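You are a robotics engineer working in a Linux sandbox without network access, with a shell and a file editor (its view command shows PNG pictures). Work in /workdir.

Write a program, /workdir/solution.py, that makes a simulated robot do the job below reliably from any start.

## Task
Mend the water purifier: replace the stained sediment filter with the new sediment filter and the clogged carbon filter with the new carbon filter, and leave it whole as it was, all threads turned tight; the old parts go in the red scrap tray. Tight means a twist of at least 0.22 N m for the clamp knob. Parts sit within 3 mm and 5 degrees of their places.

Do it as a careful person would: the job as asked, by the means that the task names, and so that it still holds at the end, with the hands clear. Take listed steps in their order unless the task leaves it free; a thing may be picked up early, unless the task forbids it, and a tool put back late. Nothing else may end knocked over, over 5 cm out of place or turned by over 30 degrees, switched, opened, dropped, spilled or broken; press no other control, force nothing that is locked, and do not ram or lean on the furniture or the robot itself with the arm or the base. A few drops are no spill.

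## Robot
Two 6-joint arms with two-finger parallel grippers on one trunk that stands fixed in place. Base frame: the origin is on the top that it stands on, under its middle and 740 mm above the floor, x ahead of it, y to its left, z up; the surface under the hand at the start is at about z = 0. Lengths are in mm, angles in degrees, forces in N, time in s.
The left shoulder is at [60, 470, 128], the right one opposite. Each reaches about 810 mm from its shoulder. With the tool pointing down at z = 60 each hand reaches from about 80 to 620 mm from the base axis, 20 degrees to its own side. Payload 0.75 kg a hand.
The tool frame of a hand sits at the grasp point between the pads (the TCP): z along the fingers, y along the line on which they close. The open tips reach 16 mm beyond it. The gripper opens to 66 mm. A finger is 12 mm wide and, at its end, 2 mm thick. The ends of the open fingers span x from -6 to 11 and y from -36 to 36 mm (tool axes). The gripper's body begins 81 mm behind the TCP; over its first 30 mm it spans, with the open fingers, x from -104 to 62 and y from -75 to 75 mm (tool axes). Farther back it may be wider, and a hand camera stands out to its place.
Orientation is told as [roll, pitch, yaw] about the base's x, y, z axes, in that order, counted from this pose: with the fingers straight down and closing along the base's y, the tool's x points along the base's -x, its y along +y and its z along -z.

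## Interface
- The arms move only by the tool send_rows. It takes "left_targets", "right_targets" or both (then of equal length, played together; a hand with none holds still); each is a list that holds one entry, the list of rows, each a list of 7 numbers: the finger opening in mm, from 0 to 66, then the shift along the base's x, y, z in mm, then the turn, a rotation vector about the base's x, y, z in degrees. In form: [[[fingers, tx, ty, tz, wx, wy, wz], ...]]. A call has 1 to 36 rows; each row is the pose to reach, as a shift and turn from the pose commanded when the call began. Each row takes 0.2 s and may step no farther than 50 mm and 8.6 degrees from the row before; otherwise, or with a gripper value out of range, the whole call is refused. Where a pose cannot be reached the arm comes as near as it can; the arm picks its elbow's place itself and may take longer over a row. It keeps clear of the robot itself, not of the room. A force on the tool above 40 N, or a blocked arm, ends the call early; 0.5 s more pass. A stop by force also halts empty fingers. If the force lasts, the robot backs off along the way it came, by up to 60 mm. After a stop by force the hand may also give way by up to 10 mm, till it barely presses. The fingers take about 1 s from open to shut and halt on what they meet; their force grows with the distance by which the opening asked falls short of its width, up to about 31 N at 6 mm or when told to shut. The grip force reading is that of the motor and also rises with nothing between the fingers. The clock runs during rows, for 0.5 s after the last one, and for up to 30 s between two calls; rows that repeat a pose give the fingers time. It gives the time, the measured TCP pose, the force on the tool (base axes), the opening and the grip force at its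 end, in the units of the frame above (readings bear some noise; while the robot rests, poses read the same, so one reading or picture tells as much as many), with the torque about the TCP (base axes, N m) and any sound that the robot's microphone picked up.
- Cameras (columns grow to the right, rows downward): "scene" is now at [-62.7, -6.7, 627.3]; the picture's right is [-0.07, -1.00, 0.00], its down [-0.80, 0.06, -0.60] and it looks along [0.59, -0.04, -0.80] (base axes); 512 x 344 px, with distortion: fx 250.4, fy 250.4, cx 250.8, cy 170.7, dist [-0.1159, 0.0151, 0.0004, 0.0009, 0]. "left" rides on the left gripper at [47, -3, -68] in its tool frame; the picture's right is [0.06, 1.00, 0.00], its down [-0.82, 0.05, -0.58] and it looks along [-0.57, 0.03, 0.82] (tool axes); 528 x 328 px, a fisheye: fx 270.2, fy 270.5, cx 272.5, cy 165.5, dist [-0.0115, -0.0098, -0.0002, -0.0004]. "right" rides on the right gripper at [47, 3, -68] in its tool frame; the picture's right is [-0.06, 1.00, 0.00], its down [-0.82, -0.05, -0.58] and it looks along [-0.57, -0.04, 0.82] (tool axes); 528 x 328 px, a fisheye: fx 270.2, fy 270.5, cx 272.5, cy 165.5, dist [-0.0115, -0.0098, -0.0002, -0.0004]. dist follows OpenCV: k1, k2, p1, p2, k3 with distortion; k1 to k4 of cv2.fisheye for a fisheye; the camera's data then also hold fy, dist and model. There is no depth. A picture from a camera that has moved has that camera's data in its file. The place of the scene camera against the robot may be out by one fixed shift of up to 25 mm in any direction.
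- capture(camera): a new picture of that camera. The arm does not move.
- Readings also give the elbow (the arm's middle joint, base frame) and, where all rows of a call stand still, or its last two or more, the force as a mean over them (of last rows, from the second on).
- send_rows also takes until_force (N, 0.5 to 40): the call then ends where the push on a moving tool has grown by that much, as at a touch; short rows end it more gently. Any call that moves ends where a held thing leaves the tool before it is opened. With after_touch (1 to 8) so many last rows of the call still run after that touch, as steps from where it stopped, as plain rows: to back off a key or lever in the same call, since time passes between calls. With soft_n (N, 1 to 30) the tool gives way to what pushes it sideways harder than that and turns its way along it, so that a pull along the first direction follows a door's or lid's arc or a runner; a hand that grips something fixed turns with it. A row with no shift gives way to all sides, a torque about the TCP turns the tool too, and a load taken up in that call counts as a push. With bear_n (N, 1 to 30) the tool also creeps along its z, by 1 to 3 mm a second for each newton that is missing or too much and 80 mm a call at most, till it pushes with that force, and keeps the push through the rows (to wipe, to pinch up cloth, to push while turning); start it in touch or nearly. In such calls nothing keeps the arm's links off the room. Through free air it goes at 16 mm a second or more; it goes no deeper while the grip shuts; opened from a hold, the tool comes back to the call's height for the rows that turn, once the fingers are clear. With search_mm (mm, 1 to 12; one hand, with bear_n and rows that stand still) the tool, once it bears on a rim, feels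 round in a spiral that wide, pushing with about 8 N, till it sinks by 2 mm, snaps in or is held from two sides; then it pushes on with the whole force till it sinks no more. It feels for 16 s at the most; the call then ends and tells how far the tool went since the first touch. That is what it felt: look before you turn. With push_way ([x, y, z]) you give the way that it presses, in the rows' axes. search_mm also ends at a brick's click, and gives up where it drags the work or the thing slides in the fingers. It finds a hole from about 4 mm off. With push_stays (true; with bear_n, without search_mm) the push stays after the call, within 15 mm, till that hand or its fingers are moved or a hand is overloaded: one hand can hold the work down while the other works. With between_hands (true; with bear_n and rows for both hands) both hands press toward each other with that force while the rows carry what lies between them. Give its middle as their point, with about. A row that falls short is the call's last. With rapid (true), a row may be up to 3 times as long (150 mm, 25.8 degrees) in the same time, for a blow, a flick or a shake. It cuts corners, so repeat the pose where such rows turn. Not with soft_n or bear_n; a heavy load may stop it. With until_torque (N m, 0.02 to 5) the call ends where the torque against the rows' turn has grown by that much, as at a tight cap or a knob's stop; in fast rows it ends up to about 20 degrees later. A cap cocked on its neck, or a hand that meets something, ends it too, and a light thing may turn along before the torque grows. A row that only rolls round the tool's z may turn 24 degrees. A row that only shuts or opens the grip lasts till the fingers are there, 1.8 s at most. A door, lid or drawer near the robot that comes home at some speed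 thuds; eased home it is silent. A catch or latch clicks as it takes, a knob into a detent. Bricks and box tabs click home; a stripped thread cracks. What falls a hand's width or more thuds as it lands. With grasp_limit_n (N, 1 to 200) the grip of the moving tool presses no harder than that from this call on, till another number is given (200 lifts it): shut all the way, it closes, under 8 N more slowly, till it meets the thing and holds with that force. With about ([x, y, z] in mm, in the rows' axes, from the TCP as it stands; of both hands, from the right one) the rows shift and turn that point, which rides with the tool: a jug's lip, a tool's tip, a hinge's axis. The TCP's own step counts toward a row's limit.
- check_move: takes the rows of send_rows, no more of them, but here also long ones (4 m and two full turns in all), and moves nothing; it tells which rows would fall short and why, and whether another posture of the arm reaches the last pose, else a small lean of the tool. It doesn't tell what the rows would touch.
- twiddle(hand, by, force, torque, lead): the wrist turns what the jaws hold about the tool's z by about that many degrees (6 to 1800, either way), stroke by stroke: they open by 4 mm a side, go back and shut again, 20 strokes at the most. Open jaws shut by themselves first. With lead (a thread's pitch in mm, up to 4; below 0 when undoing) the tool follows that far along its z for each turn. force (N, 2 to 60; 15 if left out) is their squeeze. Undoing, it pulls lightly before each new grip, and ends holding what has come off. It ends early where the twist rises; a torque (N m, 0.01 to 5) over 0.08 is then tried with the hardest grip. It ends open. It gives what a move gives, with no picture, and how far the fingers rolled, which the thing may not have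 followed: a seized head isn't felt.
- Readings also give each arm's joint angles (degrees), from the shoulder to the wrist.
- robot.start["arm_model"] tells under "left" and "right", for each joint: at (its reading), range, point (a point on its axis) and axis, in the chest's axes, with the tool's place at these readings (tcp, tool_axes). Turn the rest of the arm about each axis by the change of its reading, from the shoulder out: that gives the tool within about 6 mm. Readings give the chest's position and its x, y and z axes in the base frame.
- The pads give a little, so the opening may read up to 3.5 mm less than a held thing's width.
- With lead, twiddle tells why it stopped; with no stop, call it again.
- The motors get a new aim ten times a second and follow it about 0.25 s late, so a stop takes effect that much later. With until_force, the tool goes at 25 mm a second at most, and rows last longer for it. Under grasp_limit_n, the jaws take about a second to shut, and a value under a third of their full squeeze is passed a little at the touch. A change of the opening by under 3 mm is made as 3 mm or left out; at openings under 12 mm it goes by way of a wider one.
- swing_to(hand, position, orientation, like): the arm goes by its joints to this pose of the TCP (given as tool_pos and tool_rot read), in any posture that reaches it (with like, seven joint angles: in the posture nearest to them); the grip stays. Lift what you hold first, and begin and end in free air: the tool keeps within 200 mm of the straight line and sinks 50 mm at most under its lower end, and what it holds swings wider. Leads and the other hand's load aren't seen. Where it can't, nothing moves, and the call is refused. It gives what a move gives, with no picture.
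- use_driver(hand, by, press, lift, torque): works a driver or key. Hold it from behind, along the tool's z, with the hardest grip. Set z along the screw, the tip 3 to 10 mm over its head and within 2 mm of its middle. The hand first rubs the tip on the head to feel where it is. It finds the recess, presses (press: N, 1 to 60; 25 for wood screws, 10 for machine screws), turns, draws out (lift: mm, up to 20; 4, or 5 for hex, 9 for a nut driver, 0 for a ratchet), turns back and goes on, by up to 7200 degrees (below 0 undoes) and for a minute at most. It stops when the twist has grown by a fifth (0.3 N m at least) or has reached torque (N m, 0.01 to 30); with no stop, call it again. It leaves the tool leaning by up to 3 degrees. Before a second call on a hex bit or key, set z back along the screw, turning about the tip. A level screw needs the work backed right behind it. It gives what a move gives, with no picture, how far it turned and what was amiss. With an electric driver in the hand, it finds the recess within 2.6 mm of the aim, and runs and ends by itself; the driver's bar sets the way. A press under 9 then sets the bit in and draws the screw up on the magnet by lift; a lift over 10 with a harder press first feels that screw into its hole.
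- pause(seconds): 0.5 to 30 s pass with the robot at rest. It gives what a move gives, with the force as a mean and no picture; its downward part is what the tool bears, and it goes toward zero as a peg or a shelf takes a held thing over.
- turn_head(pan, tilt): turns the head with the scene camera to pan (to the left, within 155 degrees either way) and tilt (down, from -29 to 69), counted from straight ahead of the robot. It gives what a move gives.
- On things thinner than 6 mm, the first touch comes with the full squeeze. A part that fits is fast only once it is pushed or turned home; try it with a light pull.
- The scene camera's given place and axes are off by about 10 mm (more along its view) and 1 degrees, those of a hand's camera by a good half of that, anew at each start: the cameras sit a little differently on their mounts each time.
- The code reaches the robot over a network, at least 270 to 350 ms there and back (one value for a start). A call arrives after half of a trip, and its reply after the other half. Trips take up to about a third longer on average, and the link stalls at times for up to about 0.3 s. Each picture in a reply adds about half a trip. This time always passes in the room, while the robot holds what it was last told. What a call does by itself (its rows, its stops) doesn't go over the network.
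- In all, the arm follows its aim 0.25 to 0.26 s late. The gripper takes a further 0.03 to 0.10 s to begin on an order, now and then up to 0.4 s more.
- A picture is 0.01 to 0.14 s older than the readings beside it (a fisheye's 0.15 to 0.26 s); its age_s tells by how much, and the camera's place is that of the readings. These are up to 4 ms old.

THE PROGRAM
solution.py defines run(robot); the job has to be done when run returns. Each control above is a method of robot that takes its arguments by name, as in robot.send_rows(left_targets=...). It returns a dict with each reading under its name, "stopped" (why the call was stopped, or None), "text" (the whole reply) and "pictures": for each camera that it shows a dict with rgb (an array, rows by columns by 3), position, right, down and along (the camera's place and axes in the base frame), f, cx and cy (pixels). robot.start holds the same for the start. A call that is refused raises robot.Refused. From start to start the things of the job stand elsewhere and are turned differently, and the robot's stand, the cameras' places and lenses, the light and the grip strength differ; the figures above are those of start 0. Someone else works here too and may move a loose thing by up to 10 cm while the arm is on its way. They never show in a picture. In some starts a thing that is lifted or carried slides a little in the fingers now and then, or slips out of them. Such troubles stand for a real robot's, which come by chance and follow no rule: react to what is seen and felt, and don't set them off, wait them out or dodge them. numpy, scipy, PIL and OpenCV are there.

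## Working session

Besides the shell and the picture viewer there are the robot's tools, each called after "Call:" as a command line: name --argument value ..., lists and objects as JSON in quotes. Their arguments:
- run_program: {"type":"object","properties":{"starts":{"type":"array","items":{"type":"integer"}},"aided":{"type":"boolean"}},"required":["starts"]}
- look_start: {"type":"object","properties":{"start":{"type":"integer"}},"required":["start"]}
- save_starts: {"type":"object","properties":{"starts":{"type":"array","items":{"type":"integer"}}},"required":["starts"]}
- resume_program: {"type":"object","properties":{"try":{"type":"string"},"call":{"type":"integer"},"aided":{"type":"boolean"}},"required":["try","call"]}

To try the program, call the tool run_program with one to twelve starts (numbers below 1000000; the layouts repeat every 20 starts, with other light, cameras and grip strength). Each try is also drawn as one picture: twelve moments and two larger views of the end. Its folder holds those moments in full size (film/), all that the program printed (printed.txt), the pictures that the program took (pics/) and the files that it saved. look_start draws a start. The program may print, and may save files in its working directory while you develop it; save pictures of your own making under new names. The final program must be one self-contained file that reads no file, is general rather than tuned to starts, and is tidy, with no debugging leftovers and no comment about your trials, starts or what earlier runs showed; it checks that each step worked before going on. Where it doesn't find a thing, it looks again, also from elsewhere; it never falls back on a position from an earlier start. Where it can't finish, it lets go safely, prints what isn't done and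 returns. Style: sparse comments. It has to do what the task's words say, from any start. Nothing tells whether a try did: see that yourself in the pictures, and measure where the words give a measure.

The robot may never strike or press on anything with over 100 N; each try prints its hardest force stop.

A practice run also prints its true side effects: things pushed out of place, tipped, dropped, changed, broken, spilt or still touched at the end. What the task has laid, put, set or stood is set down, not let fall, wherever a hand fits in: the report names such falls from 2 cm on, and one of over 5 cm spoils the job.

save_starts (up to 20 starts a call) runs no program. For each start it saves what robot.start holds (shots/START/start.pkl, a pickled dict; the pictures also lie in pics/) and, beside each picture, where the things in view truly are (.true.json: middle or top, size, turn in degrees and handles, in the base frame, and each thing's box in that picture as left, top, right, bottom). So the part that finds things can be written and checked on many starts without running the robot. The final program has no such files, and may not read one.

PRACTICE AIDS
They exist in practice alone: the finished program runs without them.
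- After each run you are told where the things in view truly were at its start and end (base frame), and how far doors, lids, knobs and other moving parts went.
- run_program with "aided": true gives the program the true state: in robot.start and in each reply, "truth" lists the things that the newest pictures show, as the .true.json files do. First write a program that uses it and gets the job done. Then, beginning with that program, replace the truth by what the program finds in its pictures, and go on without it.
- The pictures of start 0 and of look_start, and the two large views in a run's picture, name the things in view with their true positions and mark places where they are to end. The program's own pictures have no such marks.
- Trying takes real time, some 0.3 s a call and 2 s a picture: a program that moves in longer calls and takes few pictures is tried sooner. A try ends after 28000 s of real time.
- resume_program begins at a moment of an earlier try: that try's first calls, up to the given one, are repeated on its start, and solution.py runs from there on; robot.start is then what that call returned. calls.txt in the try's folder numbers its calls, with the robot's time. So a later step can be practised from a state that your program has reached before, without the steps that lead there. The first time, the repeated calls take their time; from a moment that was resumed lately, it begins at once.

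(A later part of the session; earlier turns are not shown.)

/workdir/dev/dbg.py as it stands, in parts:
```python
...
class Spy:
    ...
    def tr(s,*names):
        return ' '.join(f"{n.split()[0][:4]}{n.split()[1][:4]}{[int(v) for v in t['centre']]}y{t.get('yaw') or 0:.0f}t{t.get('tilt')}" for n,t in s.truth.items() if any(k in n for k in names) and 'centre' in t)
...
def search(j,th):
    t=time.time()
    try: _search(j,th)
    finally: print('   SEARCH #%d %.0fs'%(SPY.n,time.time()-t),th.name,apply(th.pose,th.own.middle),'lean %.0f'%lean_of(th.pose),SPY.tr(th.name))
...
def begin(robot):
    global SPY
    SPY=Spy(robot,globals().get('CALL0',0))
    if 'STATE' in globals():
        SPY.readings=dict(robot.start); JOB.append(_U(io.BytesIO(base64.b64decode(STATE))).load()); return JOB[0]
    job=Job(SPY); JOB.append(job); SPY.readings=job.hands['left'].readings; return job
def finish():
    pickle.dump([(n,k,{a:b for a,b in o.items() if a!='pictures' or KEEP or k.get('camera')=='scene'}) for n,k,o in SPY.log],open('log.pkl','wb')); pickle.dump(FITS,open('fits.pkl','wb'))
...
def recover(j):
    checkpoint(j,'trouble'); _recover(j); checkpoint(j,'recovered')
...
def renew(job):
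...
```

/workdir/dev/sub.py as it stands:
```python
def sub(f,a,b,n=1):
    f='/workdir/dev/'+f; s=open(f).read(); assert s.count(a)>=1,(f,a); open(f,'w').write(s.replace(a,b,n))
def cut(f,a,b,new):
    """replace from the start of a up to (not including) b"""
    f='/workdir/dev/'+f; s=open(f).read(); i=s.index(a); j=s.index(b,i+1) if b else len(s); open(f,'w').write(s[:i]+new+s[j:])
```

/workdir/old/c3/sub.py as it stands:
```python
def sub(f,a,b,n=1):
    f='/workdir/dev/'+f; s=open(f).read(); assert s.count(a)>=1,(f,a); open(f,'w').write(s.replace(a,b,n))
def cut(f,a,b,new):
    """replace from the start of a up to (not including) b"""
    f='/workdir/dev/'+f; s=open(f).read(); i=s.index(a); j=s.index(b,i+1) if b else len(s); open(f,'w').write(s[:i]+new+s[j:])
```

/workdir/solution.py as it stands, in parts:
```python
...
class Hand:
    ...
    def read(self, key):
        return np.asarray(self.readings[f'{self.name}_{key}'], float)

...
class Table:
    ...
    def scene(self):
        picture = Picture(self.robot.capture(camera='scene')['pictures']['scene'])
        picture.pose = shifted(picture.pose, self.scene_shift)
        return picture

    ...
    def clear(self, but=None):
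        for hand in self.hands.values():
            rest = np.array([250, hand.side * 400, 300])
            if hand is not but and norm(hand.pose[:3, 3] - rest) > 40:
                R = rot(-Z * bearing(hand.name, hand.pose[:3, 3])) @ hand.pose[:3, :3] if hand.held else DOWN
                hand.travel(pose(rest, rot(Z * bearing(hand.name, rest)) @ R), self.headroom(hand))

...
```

```bash
cd /workdir && ls runs/061_start6*/ck_trouble* && cat dev/dbg.py && cat dev/g4.py dev/g9.py && cat runs/062_start66/printed.txt | cut -c1-200 | head -60
```

```text
runs/061_start66/ck_trouble_117.pkl
runs/061_start66/ck_trouble_144.pkl
runs/061_start66/ck_trouble_169.pkl
runs/061_start66/ck_trouble_199.pkl
runs/061_start66/ck_trouble_91.pkl
runs/061_start67/ck_trouble_110.pkl
runs/061_start67/ck_trouble_120.pkl
runs/061_start67/ck_trouble_130.pkl
runs/061_start67/ck_trouble_140.pkl
runs/061_start67/ck_trouble_98.pkl
runs/061_start68/ck_trouble_149.pkl
runs/061_start68/ck_trouble_202.pkl
runs/061_start68/ck_trouble_234.pkl
runs/061_start68/ck_trouble_274.pkl
runs/061_start68/ck_trouble_309.pkl
runs/061_start68/ck_trouble_341.pkl
runs/061_start68/ck_trouble_93.pkl
runs/061_start69/ck_trouble_105.pkl
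runs/061_start69/ck_trouble_133.pkl
runs/061_start69/ck_trouble_210.pkl
runs/061_start69/ck_trouble_274.pkl
runs/061_start69/ck_trouble_290.pkl
runs/061_start69/ck_trouble_358.pkl
# ---- practice scaffolding
import pickle,base64,sys,io,time
np.set_printoptions(precision=1,suppress=True,linewidth=200)
FITS=[]
class Spy:
    def __init__(s,r,n0=0):
        s.r=r; s.start=r.start; s.Refused=r.Refused; s.log=[]; s.n0=n0; s.truth={t['name']:t for t in r.start.get('truth',[])}; s.last=dict(r.start)
    def __getattr__(s,n):
        if n.startswith('__'): raise AttributeError(n)
        f=getattr(s.r,n)
        def g(**k):
            drop=n=='send_rows' and dropping(k)
            o=f(**k); s.last.update(o)
            if drop:
                s.log.append((n,k,o)); k={drop:[[[0.]*7]*3]}; o=f(**k); s.last.update(o)
            if n=='capture': s.truth={t['name']:t for t in o.get('truth',[])}
            s.log.append((n,k,o))
            if o.get('stopped'): print('      STOP',s.n,o['stopped'][:110])
            for w in ('thud','click','crack'):
                if w in o.get('text',''): print('      SOUND',s.n,[l for l in o['text'].split('\n') if w in l])
            return o
        return g
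    @property
    def n(s): return s.n0+len(s.log)
    def tr(s,*names):
        return ' '.join(f"{n.split()[0][:4]}{n.split()[1][:4]}{[int(v) for v in t['centre']]}y{t.get('yaw') or 0:.0f}t{t.get('tilt')}" for n,t in s.truth.items() if any(k in n for k in names) and 'centre' in t)
PLAN={}; SPY=None; DROPS={}; JOB=[]
def dropping(k):
    key=next(x for x in k if 'targets' in x); h=JOB[0].hands[key.split('_')[0]]
    if not h.held or not DROPS.get(h.held.name) or len(k)>1: return
    rows=np.array(k[key][0]); run=np.cumsum(norm(np.diff(rows[:,1:4],axis=0,prepend=0),axis=1)); D=DROPS[h.held.name]
    if run[-1]<D[0]: D[0]-=run[-1]; return
    i=int(np.argmax(run>=D.pop(0))); rows=np.vstack([rows,[rows[-1]]*3])[:min(i+3,36)]; rows[i:,0]=66; k[key]=[rows.tolist()]; print('   DROP',h.held.name); return key
def show(h,tag=''):
    T=h.pose
    print('   ',tag,'#%d t%.0f'%(SPY.n,h.readings['time_s']),h.name,T[:3,3],'z',T[:3,2]*57.3,'q6',h.read('joint angles')[6],'F',h.read('contact_force'),'Tz %.2f'%h.read('torque')[2],'w',h.width)
_locate=locate
LAST=[0,0]
def locate(picture,model,camera,guess,*a):
    t=time.time(); o=_locate(picture,model,camera,guess,*a); LAST[:]=o[1],o[2],time.time()-t
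    FITS.append((SPY.n,picture.rgb.astype('u1'),np.packbits(picture.clear),{k:getattr(picture,k) for k in('focal','centre','dist','fisheye','pose','size')},[(type(x).__name__,vars(x)) for x in model.shapes],model.spots,model.period,camera,guess,a,tuple(o)))
    return o
_look=Hand.look
def look(h,thing,*a,**k):
    G=thing.pose; ok=_look(h,thing,*a,**k); W=thing.pose
    key={'purifier':['cover','head','knob'] if len(thing.parts)>2 else ['head','knob','water']}.get(thing.name,[thing.name])
    print(f"      look #{SPY.n} {h.name[0]} {thing.name} {'ok' if ok else 'FAIL'} q{LAST[0]:.2f} c{LAST[1]:.2f} {LAST[2]:.1f}s",*((apply(W,thing.own.middle),'l%.0f'%lean_of(W),'d',difference(G,W)) if thing.astray else (W[:2,3],'y%.1f'%yaw_of(W),'d',W[:2,3]-G[:2,3],'skew',rotvec(h.skew)[:2],'rise %.1f'%h.rise)),SPY.tr(*key))
    return ok
Hand.look=look
_inspect=Hand.inspect
def inspect(h,*a,**k):
    ok=_inspect(h,*a,**k); W=h.pose@h.grasp
    print(f"      inspect #{SPY.n} {h.held.name} {'ok' if ok else 'FAIL'}",h.grasp[:3,3],'axis',h.grasp[:2,2]*57.3,'at',W[:3,3],'y%.1f'%yaw_of(W),SPY.tr(h.held.name))
    return ok
Hand.inspect=inspect
_spot=Table.spot
def spot(j,p,thing,*a,**k):
    o=_spot(j,p,thing,*a,**k); print(f"      spot #{SPY.n} {thing.name} {'FAIL' if o is None else 'ok'} q{LAST[0]:.2f} c{LAST[1]:.2f} {LAST[2]:.1f}s",thing.pose[:3,3],'y%.0f'%yaw_of(thing.pose),SPY.tr(thing.name)); return o
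Table.spot=spot
_send=Hand.send
def send(h,*a,**k):
    th=h.held
    try: return _send(h,*a,**k)
    except Trouble:
        print('SLIP',SPY.n,th.name,'at',th.pose[:3,3],'t=%.0f'%SPY.last['time_s'],(SPY.log[-1][2]['stopped'] or '')[:60],'w',h.width); raise
Hand.send=send
_search=Table.search
def search(j,th):
    t=time.time()
    try: _search(j,th)
    finally: print('   SEARCH #%d %.0fs'%(SPY.n,time.time()-t),th.name,apply(th.pose,th.own.middle),'lean %.0f'%lean_of(th.pose),SPY.tr(th.name))
Table.search=search
_add=Search.add
def add(s,p,cam,place,r,lift):
    t=time.time(); _add(s,p,cam,place,r,lift); th=s.thing
    pickle.dump((p.data,p.pose,np.packbits(p.clear),cam,place,r,lift,s.lost,th.name),open('hunt_%d_%d.pkl'%(SPY.n,len(s.views)),'wb'))
    cv2.imwrite('hunt_%d.png'%SPY.n,np.where(p.clear[...,None],p.rgb,p.rgb*.4)[...,::-1].astype('u1'))
    print('      hunt #%d %.0fs'%(SPY.n,time.time()-t),'at',place.round(),' | '.join('%.2f/%.2f %s l%.0f'%(c,b,apply(T,th.own.middle).round(),lean_of(T)) for T,c,b in s.leads[:3]),SPY.tr(th.name))
Search.add=add
def _traced(name):
    f=getattr(Job,name)
    def g(j,h,*a,**k):
        o=f(j,h,*a,**k); show(h,name+(' %.1f'%o if isinstance(o,float) else '')); return o
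    setattr(Job,name,g)
for _n in ('close_in','seize','bear','lift','carry'): _traced(_n)
_guide=Job.guide
def guide(j,h,v):
    G=inv(j.purifier.pose)@h.pose@h.grasp; _guide(j,h,v); T=inv(j.purifier.pose)@h.pose@h.grasp; q=0; s=j.seats[h.held]; t={n.split()[-1]:v for n,v in SPY.truth.items()}; tr=''
    if 'purifier' in t and h.held.name.split()[-1] in t:
        P=t['purifier']; L=t[h.held.name.split()[-1]]; c=np.array(P['centre'])-rot(Z*P['yaw'])@[28,0,0]
        tr=((rot(-Z*P['yaw'])@(np.array(L['centre'])-c))[:2],L['centre'][2]-s[2,3]-(39 if h.held is j.cover else 16.5),'y%.0f t%d'%(wrap(L['yaw']-P['yaw']),L['tilt']))
    print('      guide #%d q%.2f'%(SPY.n,q),'guess',(G-s)[:3,3],'seen',(T-s)[:3,3],'y%.1f'%wrap(yaw_of(T)-yaw_of(s)),'lean',T[:2,2]*57.3,'true',*tr)
Job.guide=guide
_choose=Table.choose
def choose(j,h,thing,goal):
    t=time.time(); c,g,H=_choose(j,h,thing,goal); T=j.pose_of(thing)@H
    print('      choose',h.name,thing.name,'cost %.0f spin %.0f lean %.0f %.1fs'%(c,spin_of(h.name,T),180-lean_of(T),time.time()-t)); return c,g,H
Table.choose=choose
_pinit=Picture.__init__
def pinit(p,d): _pinit(p,d); p.data=d
Picture.__init__=pinit
def unpic(d,T,c):
    p=Picture(d); p.pose=T; p.clear=np.unpackbits(c)[:p.clear.size].reshape(p.clear.shape)>0; return p
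class _P(pickle.Pickler):
    def persistent_id(s,o):
        if isinstance(o,Spy): return 'robot'
        if o is SPY.readings: return 'readings'
        if isinstance(o,type) and o.__name__ in ('Job','Hand','Thing','Grip','Model','Box','Cylinder','Picture'): return 'class '+o.__name__
        if isinstance(o,Picture): return ('pic',o.data,o.pose,np.packbits(o.clear))
        if isinstance(o,Model):
            for k,v in globals().items():
                if v is o: return 'class '+k
class _U(pickle.Unpickler):
    def persistent_load(s,i): return unpic(*i[1:]) if isinstance(i,tuple) else SPY if i=='robot' else SPY.readings if i=='readings' else globals()[i[6:]]
def checkpoint(job,name):
    with open(f'ck_{name}_{SPY.n}.pkl','wb') as f: _P(f).dump(job)
    print(f'== {name} done at call {SPY.n}, t={SPY.last["time_s"]:.0f}')
def begin(robot):
    global SPY
    SPY=Spy(robot,globals().get('CALL0',0))
    if 'STATE' in globals():
        SPY.readings=dict(robot.start); JOB.append(_U(io.BytesIO(base64.b64decode(STATE))).load()); return JOB[0]
    job=Job(SPY); JOB.append(job); SPY.readings=job.hands['left'].readings; return job
def finish():
    pickle.dump([(n,k,{a:b for a,b in o.items() if a!='pictures' or KEEP or k.get('camera')=='scene'}) for n,k,o in SPY.log],open('log.pkl','wb')); pickle.dump(FITS,open('fits.pkl','wb'))
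KEEP=False
_recover=Job.recover
def recover(j):
    checkpoint(j,'trouble'); _recover(j); checkpoint(j,'recovered')
Job.recover=recover
def full(job,first=0,last=99):
    try:
        for i,s in enumerate(job.steps()):
            if i<first or i>last: continue
            DROPS.clear()
            if i in PLAN: DROPS[PLAN[i][0]]=[PLAN[i][1]]; print('PLAN',i,PLAN[i])
            if not job.attempt(*s): print('GAVE UP',s[0]); break
            checkpoint(job,'s%d'%i)
        else: print('ALL DONE')
        job.leave()
    finally: finish(); print('.'*2500)
def renew(job):
    class R:
        start={}
    H=Hand; globals()['Hand']=lambda *a:None; new=Job(R); globals()['Hand']=H
    for a,b in zip([job.cover,job.head,job.knob,*job.old.values(),*job.new.values()],[new.cover,new.head,new.knob,*new.old.values(),*new.new.values()]):
        for h in job.hands.values():
            if h.grip is a.top: h.grip=b.top
            elif h.grip and h.grip is vars(a).get('under',vars(a).get('fallen')): h.grip=b.fallen
        for k in 'own contact depth leans top fallen'.split(): setattr(a,k,getattr(b,k))
    for th in (job.purifier,job.scrap,job.spares): th.own.squat=False
def run(robot):
    job=begin(robot); rng=np.random.default_rng(int(robot.start['pictures']['scene']['rgb'].sum()))
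    names={1:'cover',2:'clamp knob',3:'filter head',5:'stained sediment filter',6:'new sediment filter',7:'clogged carbon filter',8:'new carbon filter',9:'filter head',10:'clamp knob',12:'cover'}
    for i,n in names.items():
        if i in globals().get('ONLY',names): PLAN[i]=(n,round(rng.uniform(30,160)))
    full(job,globals().get('FIRST',0),globals().get('LAST_STEP',99))
def run(robot):
    job=begin(robot); rng=np.random.default_rng(int(robot.start['pictures']['scene']['rgb'].sum()))
    PLAN[2]=('clamp knob',round(rng.uniform(30,160)))
    try:
        for i,s in enumerate(job.steps()):
            if i>2: break
            DROPS.clear()
            if i in PLAN: DROPS[PLAN[i][0]]=[PLAN[i][1]]
            if not job.attempt(*s): print('GAVE UP'); return
            checkpoint(job,'s%d'%i)
        for k in range(3):
            job.overview(); print('ALL DONE',k,SPY.tr('knob'),job.knob.pose[:3,3])
            DROPS['clamp knob']=[rng.uniform(30,200)]
            if not job.attempt('knob',job.fit_knob,lambda: not DROPS['clamp knob']): print('GAVE UP'); break
            if job.knob in job.purifier.parts: break
        job.leave(); job.overview(); print('ALL DONE',SPY.tr('knob'),job.knob.pose[:3,3])
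    finally: finish(); print('.'*2500)
== trouble done at call 91, t=238
      hunt #96 4s at [ 235. -100.  167.] 0.49/0.00 [257. -30. 153.] l0 | 0.42/0.00 [255. -37. 153.] l90 | 0.40/0.00 [268. -31. 138.] l0 clamknob[252, -36, 145]y-176t0
      hunt #96 8s at [ 235. -100.  167.] 0.99/0.00 [257. -30. 153.] l0 | 0.99/0.00 [262. -30. 146.] l0 | 0.91/0.00 [268. -31. 138.] l0 clamknob[252, -36, 145]y-176t0
      hunt #98 15s at [257. -30. 164.] 1.32/0.32 [259. -40. 147.] l0 | 1.31/0.32 [259. -40. 147.] l0 | 1.31/0.32 [259. -40. 147.] l0 clamknob[252, -36, 145]y-176t0
   SEARCH #98 34s clamp knob [258.9 -39.6 146.8] lean 0 clamknob[252, -36, 145]y-176t0
      choose left clamp knob cost 14 spin -22 lean 8 0.7s
      choose left clamp knob cost 454 spin 83 lean 140 0.1s
      choose right clamp knob cost 9 spin -5 lean 0 0.7s
      choose right clamp knob cost 432 spin -82 lean 140 0.1s
      look #100 r clamp knob ok q0.83 c1.00 0.5s [258.9 -39.8 146.9] l3 d [ 0.4 -0.4  0.2 -1.8 -1.8  7.6] clamknob[252, -36, 145]y-176t0
      choose right clamp knob cost 11 spin 1 lean 3 0.5s
      look #102 r clamp knob ok q0.75 c0.97 0.5s [260.7 -38.2 144. ] l3 d [ 1.9  1.3 -2.9 -0.5 -0.5  0. ] clamknob[252, -36, 145]y-176t0
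      look #105 r clamp knob ok q0.68 c0.98 0.4s [261.1 -37.6 142.6] l1 d [ 0.1  0.9 -1.4  1.6  1.7 -4.7] clamknob[252, -36, 145]y-176t0
      look #107 r clamp knob ok q0.73 c1.00 0.4s [260.5 -37.5 143.7] l0 d [-0.7  0.2  1.1  0.6  1.1 -4.7] clamknob[252, -36, 145]y-176t0
      look #111 r clamp knob ok q0.65 c0.98 0.2s [260.4 -37.7 144.4] l2 d [-0.4 -0.1  0.7  0.4  1.1 -1.8] clamknob[252, -36, 145]y-176t0
    close_in #111 t313 right [263.1 -35.5 156.5] z [ -0.3   0.1 -57.3] q6 6.8 F [1.6 3.7 0.4] Tz 0.04 w 53.7
    seize #112 t316 right [263.3 -35.9 156.6] z [ -0.2  -0.  -57.3] q6 6.8 F [3.2 5.8 0.7] Tz 0.06 w 34.6
    lift #113 t318 right [262.9 -36.5 184.1] z [ -0.3  -0.4 -57.3] q6 6.8 F [-2.6 -4.6 -4. ] Tz 0.06 w 34.6
      STOP 114 stopped in row 8 (right hand): the held thing left the tool; the commanded pose is now the measured one
      SOUND 114 ['heard: thud']
SLIP 114 clamp knob at [ 241.5 -161.   121.4] t=322 stopped in row 8 (right hand): the held thing left the tool; w 0.0
TROUBLE the clamp knob slipped out of the fingers
== again done at call 114, t=322
watepuri[252, -22, 83]y-125t0 newsedi[385, 326, 54]y-81t0 newcarb[397, 255, 54]y-81t0 membfilt[278, -52, 76]y-125t0 filthead[268, 1, 136]y-125t0 puricove[20, 233, 39]y180t0 clamknob[264, -176, 11]y-11
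........................................................................................................................................................................................................
```

```bash
cd /workdir && cat > mkm.py <<'E'
#!/usr/bin/env python3
# mkm.py script run:call ...  (several checkpoints in one build, told apart by the robot's time)
import sys,glob,base64,re,os
os.chdir('/workdir')
src=''.join(open(f).read() for f in sorted(glob.glob('dev/p[0-9]_*.py')))+open('dev/dbg.py').read()
S={}
for a in sys.argv[2:]:
    run,call=a.split(':'); f=sorted(glob.glob(f'runs/{run}/ck_*_{call}.pkl'))[-1]
    t=float(re.search(r'done at call %s, t=(\d+)'%call,open(f'runs/{run}/printed.txt').read())[1])
    assert all(abs(t-u)>1.5 for u in S),'same time'
    S[t]=(int(call),base64.b64encode(open(f,'rb').read()).decode()); print(f,t)
src+='STATES=%r\n'%S+open(f'dev/{sys.argv[1]}.py').read()
open('solution.py','w').write(src); compile(src,'s','exec'); print(len(src))
E
chmod +x mkm.py
python3 - <<'E'
exec(open('/workdir/dev/sub.py').read())
sub('dbg.py',"""    SPY=Spy(robot,globals().get('CALL0',0))
""","""    if 'STATES' in globals(): globals()['CALL0'],globals()['STATE']=STATES[min(STATES,key=lambda t:abs(t-robot.start['time_s']))]
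    SPY=Spy(robot,globals().get('CALL0',0))
""")
E
cat > dev/g2.py <<'E'
def run(robot):
    job=begin(robot); renew(job)
    try:
        for _ in range(3):
            try: job.recover(); break
            except Trouble as e: print('TROUBLE',e)
        job.clear(); job.scene(); print(SPY.tr(''))
    finally: finish(); print('.'*2500)
E
./mkm.py g2 061_start66:199 061_start67:98 061_start68:202 061_start69:105 061_start69:274
```

```text
runs/061_start66/ck_trouble_199.pkl 952.0
runs/061_start67/ck_trouble_98.pkl 252.0
runs/061_start68/ck_trouble_202.pkl 605.0
runs/061_start69/ck_trouble_105.pkl 267.0
runs/061_start69/ck_trouble_274.pkl 761.0
9347206
```

Call:
resume_program --try "runs/061_start67" --call 98 --aided true

```text
start 67: the program ran to its end; ended at 389 s after 35 calls; force stops 0; side effects: none; picture: runs/063_start67/film.png
truly, at the start (base frame, mm): water purifier middle [283.0, -64.0, 83.0], turned -55.0 degrees; new sediment filter middle [376.0, 289.0, 54.0], turned -86.0 degrees; new carbon filter middle [360.0, 218.0, 54.0], turned -52.0 degrees; mineral filter middle [276.0, 12.0, 76.0], turned -55.0 degrees; purifier cover middle [267.0, -41.0, 164.0], turned -55.0 degrees; stained sediment filter middle [214.0, -32.0, 76.0], turned -55.0 degrees; clogged carbon filter middle [258.0, -94.0, 76.0], turned -55.0 degrees; scrap top [375.0, -345.0, 4.0], turned -80.0 degrees; red scrap tray middle [375.0, -345.0, 15.0], turned -80.0 degrees; purple spares tray middle [379.0, 253.0, 7.0], turned -86.0 degrees; purifier leaflet middle [589.0, -97.0, 133.0], turned -87.0 degrees
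truly, at the end (base frame, mm): water purifier middle [283.0, -64.0, 83.0], turned -55.0 degrees; new sediment filter middle [376.0, 289.0, 54.0], turned -86.0 degrees; new carbon filter middle [360.0, 218.0, 54.0], turned -52.0 degrees; mineral filter middle [276.0, 12.0, 76.0], turned -55.0 degrees; filter head middle [267.0, -41.0, 136.0], turned -55.0 degrees; purifier cover middle [10.0, 215.0, 39.0], turned -93.0 degrees; clamp knob middle [219.0, -137.0, 11.0], turned 17.0 degrees; stained sediment filter middle [214.0, -32.0, 76.0], turned -55.0 degrees; clogged carbon filter middle [258.0, -94.0, 76.0], turned -55.0 degrees; scrap top [375.0, -345.0, 4.0], turned -80.0 degrees; red scrap tray middle [375.0, -345.0, 15.0], turned -80.0 degrees; purple spares tray middle [379.0, 253.0, 7.0], turned -86.0 degrees; blue shorts middle [511.0, 478.0, 34.0], its own corners (two of the hem, then the upper outer ends) [[521.0, 524.0, 1.0], [392.0, 515.0, 1.0], [393.0, 410.0, 6.0], [541.0, 385.0, 2.0]], the middle of its top edge [435.0, 458.0, 1.0], 18% lying open
..................................................................................................................................................................................................................................................................................................................................................................................................................................................................................................................................................................................................................................................................................................................................................................................................................................................................................................................................................................................................................................................................................................................................................................................................................................................................................................................................................................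.................................................................................................................................................................................................................................................................................................................................................................................................................................................................................................................................................................................................................................................................................................................................................................................................................................................................................................................................................................................................................................................................................................................................................................................................................................
```

Call:
resume_program --try "runs/061_start66" --call 199 --aided true

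```text
start 66: the program ran to its end; ended at 1160 s after 52 calls; force stops 0; side effects: none; picture: runs/064_start66/film.png
truly, at the start (base frame, mm): water purifier middle [252.0, -22.0, 83.0], turned -125.0 degrees; new sediment filter middle [385.0, 326.0, 54.0], turned -81.0 degrees; new carbon filter middle [397.0, 255.0, 54.0], turned -81.0 degrees; purifier cover middle [268.0, 1.0, 164.0], turned -125.0 degrees; stained sediment filter middle [258.0, 53.0, 76.0], turned -125.0 degrees; clogged carbon filter middle [215.0, -9.0, 76.0], turned -125.0 degrees; scrap top [330.0, -288.0, 4.0], turned -113.0 degrees; red scrap tray middle [330.0, -288.0, 15.0], turned -113.0 degrees; purple spares tray middle [391.0, 291.0, 7.0], turned -81.0 degrees; purifier leaflet middle [612.0, 96.0, 133.0], turned -88.0 degrees
truly, at the end (base frame, mm): water purifier middle [252.0, -22.0, 83.0], turned -125.0 degrees; new sediment filter middle [385.0, 326.0, 54.0], turned -81.0 degrees; new carbon filter middle [397.0, 255.0, 54.0], turned -81.0 degrees; membrane filter middle [278.0, -52.0, 76.0], turned -125.0 degrees; filter head middle [268.0, 1.0, 136.0], turned -125.0 degrees; purifier cover middle [20.0, 233.0, 39.0], turned 180.0 degrees; clamp knob middle [211.0, -250.0, 17.0], turned -43.0 degrees; stained sediment filter middle [258.0, 53.0, 76.0], turned -125.0 degrees; clogged carbon filter middle [215.0, -9.0, 76.0], turned -125.0 degrees; scrap top [330.0, -288.0, 4.0], turned -113.0 degrees; red scrap tray middle [330.0, -288.0, 15.0], turned -113.0 degrees; purple spares tray middle [391.0, 291.0, 7.0], turned -81.0 degrees; blue shorts middle [511.0, 528.0, 34.0], its own corners (two of the hem, then the upper outer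 ends) [[521.0, 574.0, 1.0], [392.0, 565.0, 1.0], [393.0, 460.0, 6.0], [541.0, 435.0, 2.0]], the middle of its top edge [435.0, 508.0, 1.0], 18% lying open
....................................................................................................................................................................................................................................................................................................................................................................................................................................................................................................................................................................................................................................................................................................................................................................................................................................................................................................................................................................................................................................................................................................................................................................................................................................................................................................................................................................................................................................................................................................................................................................................................................................................................................................................................................................................................................................................................................................................................................................................................................................................................................................................................................................................................................................................................................................................................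...............................................................................................................................................................................................................................................................
```

Call:
resume_program --try "runs/061_start68" --call 202 --aided true

```text
start 68: the program ran to its end; ended at 739 s after 47 calls; force stops 0; side effects: none; picture: runs/065_start68/film.png
truly, at the start (base frame, mm): water purifier middle [231.0, -2.0, 83.0], turned -42.0 degrees; new sediment filter middle [338.0, 330.0, 54.0], turned -77.0 degrees; new carbon filter middle [369.0, 257.0, 54.0], turned -73.0 degrees; membrane filter middle [265.0, 19.0, 76.0], turned -42.0 degrees; mineral filter middle [208.0, 70.0, 76.0], turned -42.0 degrees; purifier cover middle [211.0, 17.0, 164.0], turned -42.0 degrees; stained sediment filter middle [157.0, 14.0, 76.0], turned -42.0 degrees; scrap top [462.0, -217.0, 4.0], turned -91.0 degrees; purple spares tray middle [359.0, 292.0, 7.0], turned -73.0 degrees; red scrap tray middle [462.0, -217.0, 15.0], turned -91.0 degrees; purifier leaflet middle [609.0, 93.0, 133.0], turned -85.0 degrees
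truly, at the end (base frame, mm): water purifier middle [231.0, -2.0, 83.0], turned -42.0 degrees; new sediment filter middle [338.0, 330.0, 54.0], turned -77.0 degrees; new carbon filter middle [370.0, 257.0, 54.0], turned -73.0 degrees; membrane filter middle [265.0, 19.0, 76.0], turned -42.0 degrees; mineral filter middle [208.0, 70.0, 76.0], turned -42.0 degrees; filter head middle [211.0, 17.0, 136.0], turned -42.0 degrees; purifier cover middle [24.0, -232.0, 39.0], turned -73.0 degrees; clamp knob middle [257.0, -322.0, 11.0], turned 144.0 degrees; stained sediment filter middle [157.0, 14.0, 76.0], turned -42.0 degrees; clogged carbon filter middle [213.0, -37.0, 76.0], turned -42.0 degrees; scrap top [462.0, -217.0, 4.0], turned -91.0 degrees; purple spares tray middle [359.0, 292.0, 7.0], turned -73.0 degrees; blue shorts middle [511.0, 528.0, 34.0], its own corners (two of the hem, then the upper outer ends) [[521.0, 574.0, 1.0], [392.0, 565.0, 1.0], [393.0, 460.0, 6.0], [541.0, 435.0, 2.0]], the middle of its top edge [435.0, 508.0, 1.0], 18% lying open; red scrap tray middle [462.0, -217.0, 15.0], turned -91.0 degrees
.................................................................................................................................................................................................................................................................................................................................................................................................................................................................................................................................................................................................................................................................................................................................................................................................................................................................................................................................................................................................................................................................................................................................................................................................................................................................................................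..................................................................................................................................................................................................................................................................................................................................................................................................................................................................................................................................................................................................................................................................................................................................................................................................................................................................................................................................................................................................................................................................................................................................................................................................................................................................................................
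```

Call:
resume_program --try "runs/061_start69" --call 105 --aided true

```text
start 69: the program ran to its end; ended at 413 s after 52 calls; force stops 0; side effects: none; picture: runs/066_start69/film.png
truly, at the start (base frame, mm): water purifier middle [289.0, -34.0, 83.0], turned -120.0 degrees; new sediment filter middle [358.0, 323.0, 54.0], turned -88.0 degrees; new carbon filter middle [361.0, 251.0, 54.0], turned -88.0 degrees; purifier cover middle [303.0, -10.0, 164.0], turned -120.0 degrees; stained sediment filter middle [289.0, 42.0, 76.0], turned -120.0 degrees; clogged carbon filter middle [251.0, -24.0, 76.0], turned -120.0 degrees; scrap top [428.0, -292.0, 4.0], turned -61.0 degrees; purple spares tray middle [360.0, 287.0, 7.0], turned -88.0 degrees; red scrap tray middle [428.0, -292.0, 15.0], turned -61.0 degrees; purifier leaflet middle [611.0, 97.0, 133.0], turned -91.0 degrees
truly, at the end (base frame, mm): water purifier middle [289.0, -34.0, 83.0], turned -120.0 degrees; new sediment filter middle [358.0, 323.0, 54.0], turned -88.0 degrees; new carbon filter middle [361.0, 251.0, 54.0], turned -88.0 degrees; membrane filter middle [316.0, -62.0, 76.0], turned -120.0 degrees; mineral filter middle [355.0, 3.0, 76.0], turned -120.0 degrees; filter head middle [303.0, -10.0, 136.0], turned -120.0 degrees; purifier cover middle [20.0, 231.0, 39.0], turned 180.0 degrees; clamp knob middle [176.0, 241.0, 11.0], turned 46.0 degrees; stained sediment filter middle [289.0, 42.0, 76.0], turned -120.0 degrees; clogged carbon filter middle [251.0, -24.0, 76.0], turned -120.0 degrees; scrap top [428.0, -292.0, 4.0], turned -61.0 degrees; purple spares tray middle [360.0, 287.0, 7.0], turned -88.0 degrees; red scrap tray middle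 [428.0, -292.0, 15.0], turned -61.0 degrees; blue shorts middle [511.0, 528.0, 34.0], its own corners (two of the hem, then the upper outer ends) [[521.0, 574.0, 1.0], [392.0, 565.0, 1.0], [393.0, 461.0, 6.0], [541.0, 435.0, 2.0]], the middle of its top edge [435.0, 508.0, 1.0], 18% lying open
........................................................................................................................................................................................................................................................................................................................................................................................................................................................................................................................................................................................................................................................................................................................................................................................................................................................................................................................................................................................................................................................................................................................................................................................................................................................................................................................................................................................................................................................................................................................................................................................................................................................................................................................................................................................................................................................................................................................................................................................................................................................................................................................................................................................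...........................................................................................................................................................................................................................................................................................................................................................................................................
```

Call:
resume_program --try "runs/061_start69" --call 274 --aided true

```text
start 69: the program crashed; ended at 935 s after 37 calls; force stops 2, the hardest at 42 N; side effects: none; picture: runs/067_start69/film.png
truly, at the start (base frame, mm): water purifier middle [289.0, -34.0, 83.0], turned -120.0 degrees; new sediment filter middle [358.0, 323.0, 54.0], turned -88.0 degrees; new carbon filter middle [361.0, 251.0, 54.0], turned -88.0 degrees; purifier cover middle [303.0, -10.0, 164.0], turned -120.0 degrees; stained sediment filter middle [289.0, 42.0, 76.0], turned -120.0 degrees; clogged carbon filter middle [251.0, -24.0, 76.0], turned -120.0 degrees; scrap top [428.0, -292.0, 4.0], turned -61.0 degrees; purple spares tray middle [360.0, 287.0, 7.0], turned -88.0 degrees; red scrap tray middle [428.0, -292.0, 15.0], turned -61.0 degrees; purifier leaflet middle [611.0, 97.0, 133.0], turned -91.0 degrees
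truly, at the end (base frame, mm): water purifier middle [289.0, -34.0, 83.0], turned -120.0 degrees; new sediment filter middle [358.0, 323.0, 54.0], turned -88.0 degrees; new carbon filter middle [361.0, 251.0, 54.0], turned -88.0 degrees; filter head middle [303.0, -10.0, 136.0], turned -120.0 degrees; purifier cover middle [19.0, 231.0, 39.0], turned 179.0 degrees; clamp knob middle [121.0, 187.0, 17.0], turned 29.0 degrees; stained sediment filter middle [289.0, 42.0, 76.0], turned -120.0 degrees; clogged carbon filter middle [251.0, -24.0, 76.0], turned -120.0 degrees; scrap top [428.0, -292.0, 4.0], turned -61.0 degrees; purple spares tray middle [360.0, 287.0, 7.0], turned -88.0 degrees; red scrap tray middle [428.0, -292.0, 15.0], turned -61.0 degrees
......................................................................................................................................................................................................................................................................................................................................................................................................................................................................................................................................................................................................................................................................................................................................................................................................................................................................................................................................................................................................................................................................................................................................................................................................................................................................................................................................................................................................................................................................................................................................................................................................................................................................
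Traceback (most recent call last):
  File "solution.py", line 1992, in run
    job.clear(); job.scene(); print(SPY.tr(''))
    ~~~~~~~~~^^
  File "solution.py", line 1188, in clear
    hand.travel(pose(rest, rot(Z * bearing(hand.name, rest)) @ R), self.headroom(hand))
    ~~~~~~~~~~~^^^^^^^^^^^^^^^^^^^^^^^^^^^^^^^^^^^^^^^^^^^^^^^^^^^^^^^^^^^^^^^^^^^^^^^^
  File "solution.py", line 919, in travel
    self.go(target, 32 if target[2, 3] > height - 8 else 20)
    ~~~~~~~^^^^^^^^^^^^^^^^^^^^^^^^^^^^^^^^^^^^^^^^^^^^^^^^^
  File "solution.py", line 885, in go
    raise Trouble(f'the {self.name} hand cannot reach so far')
<run_path>.Trouble: the left hand cannot reach so far
```

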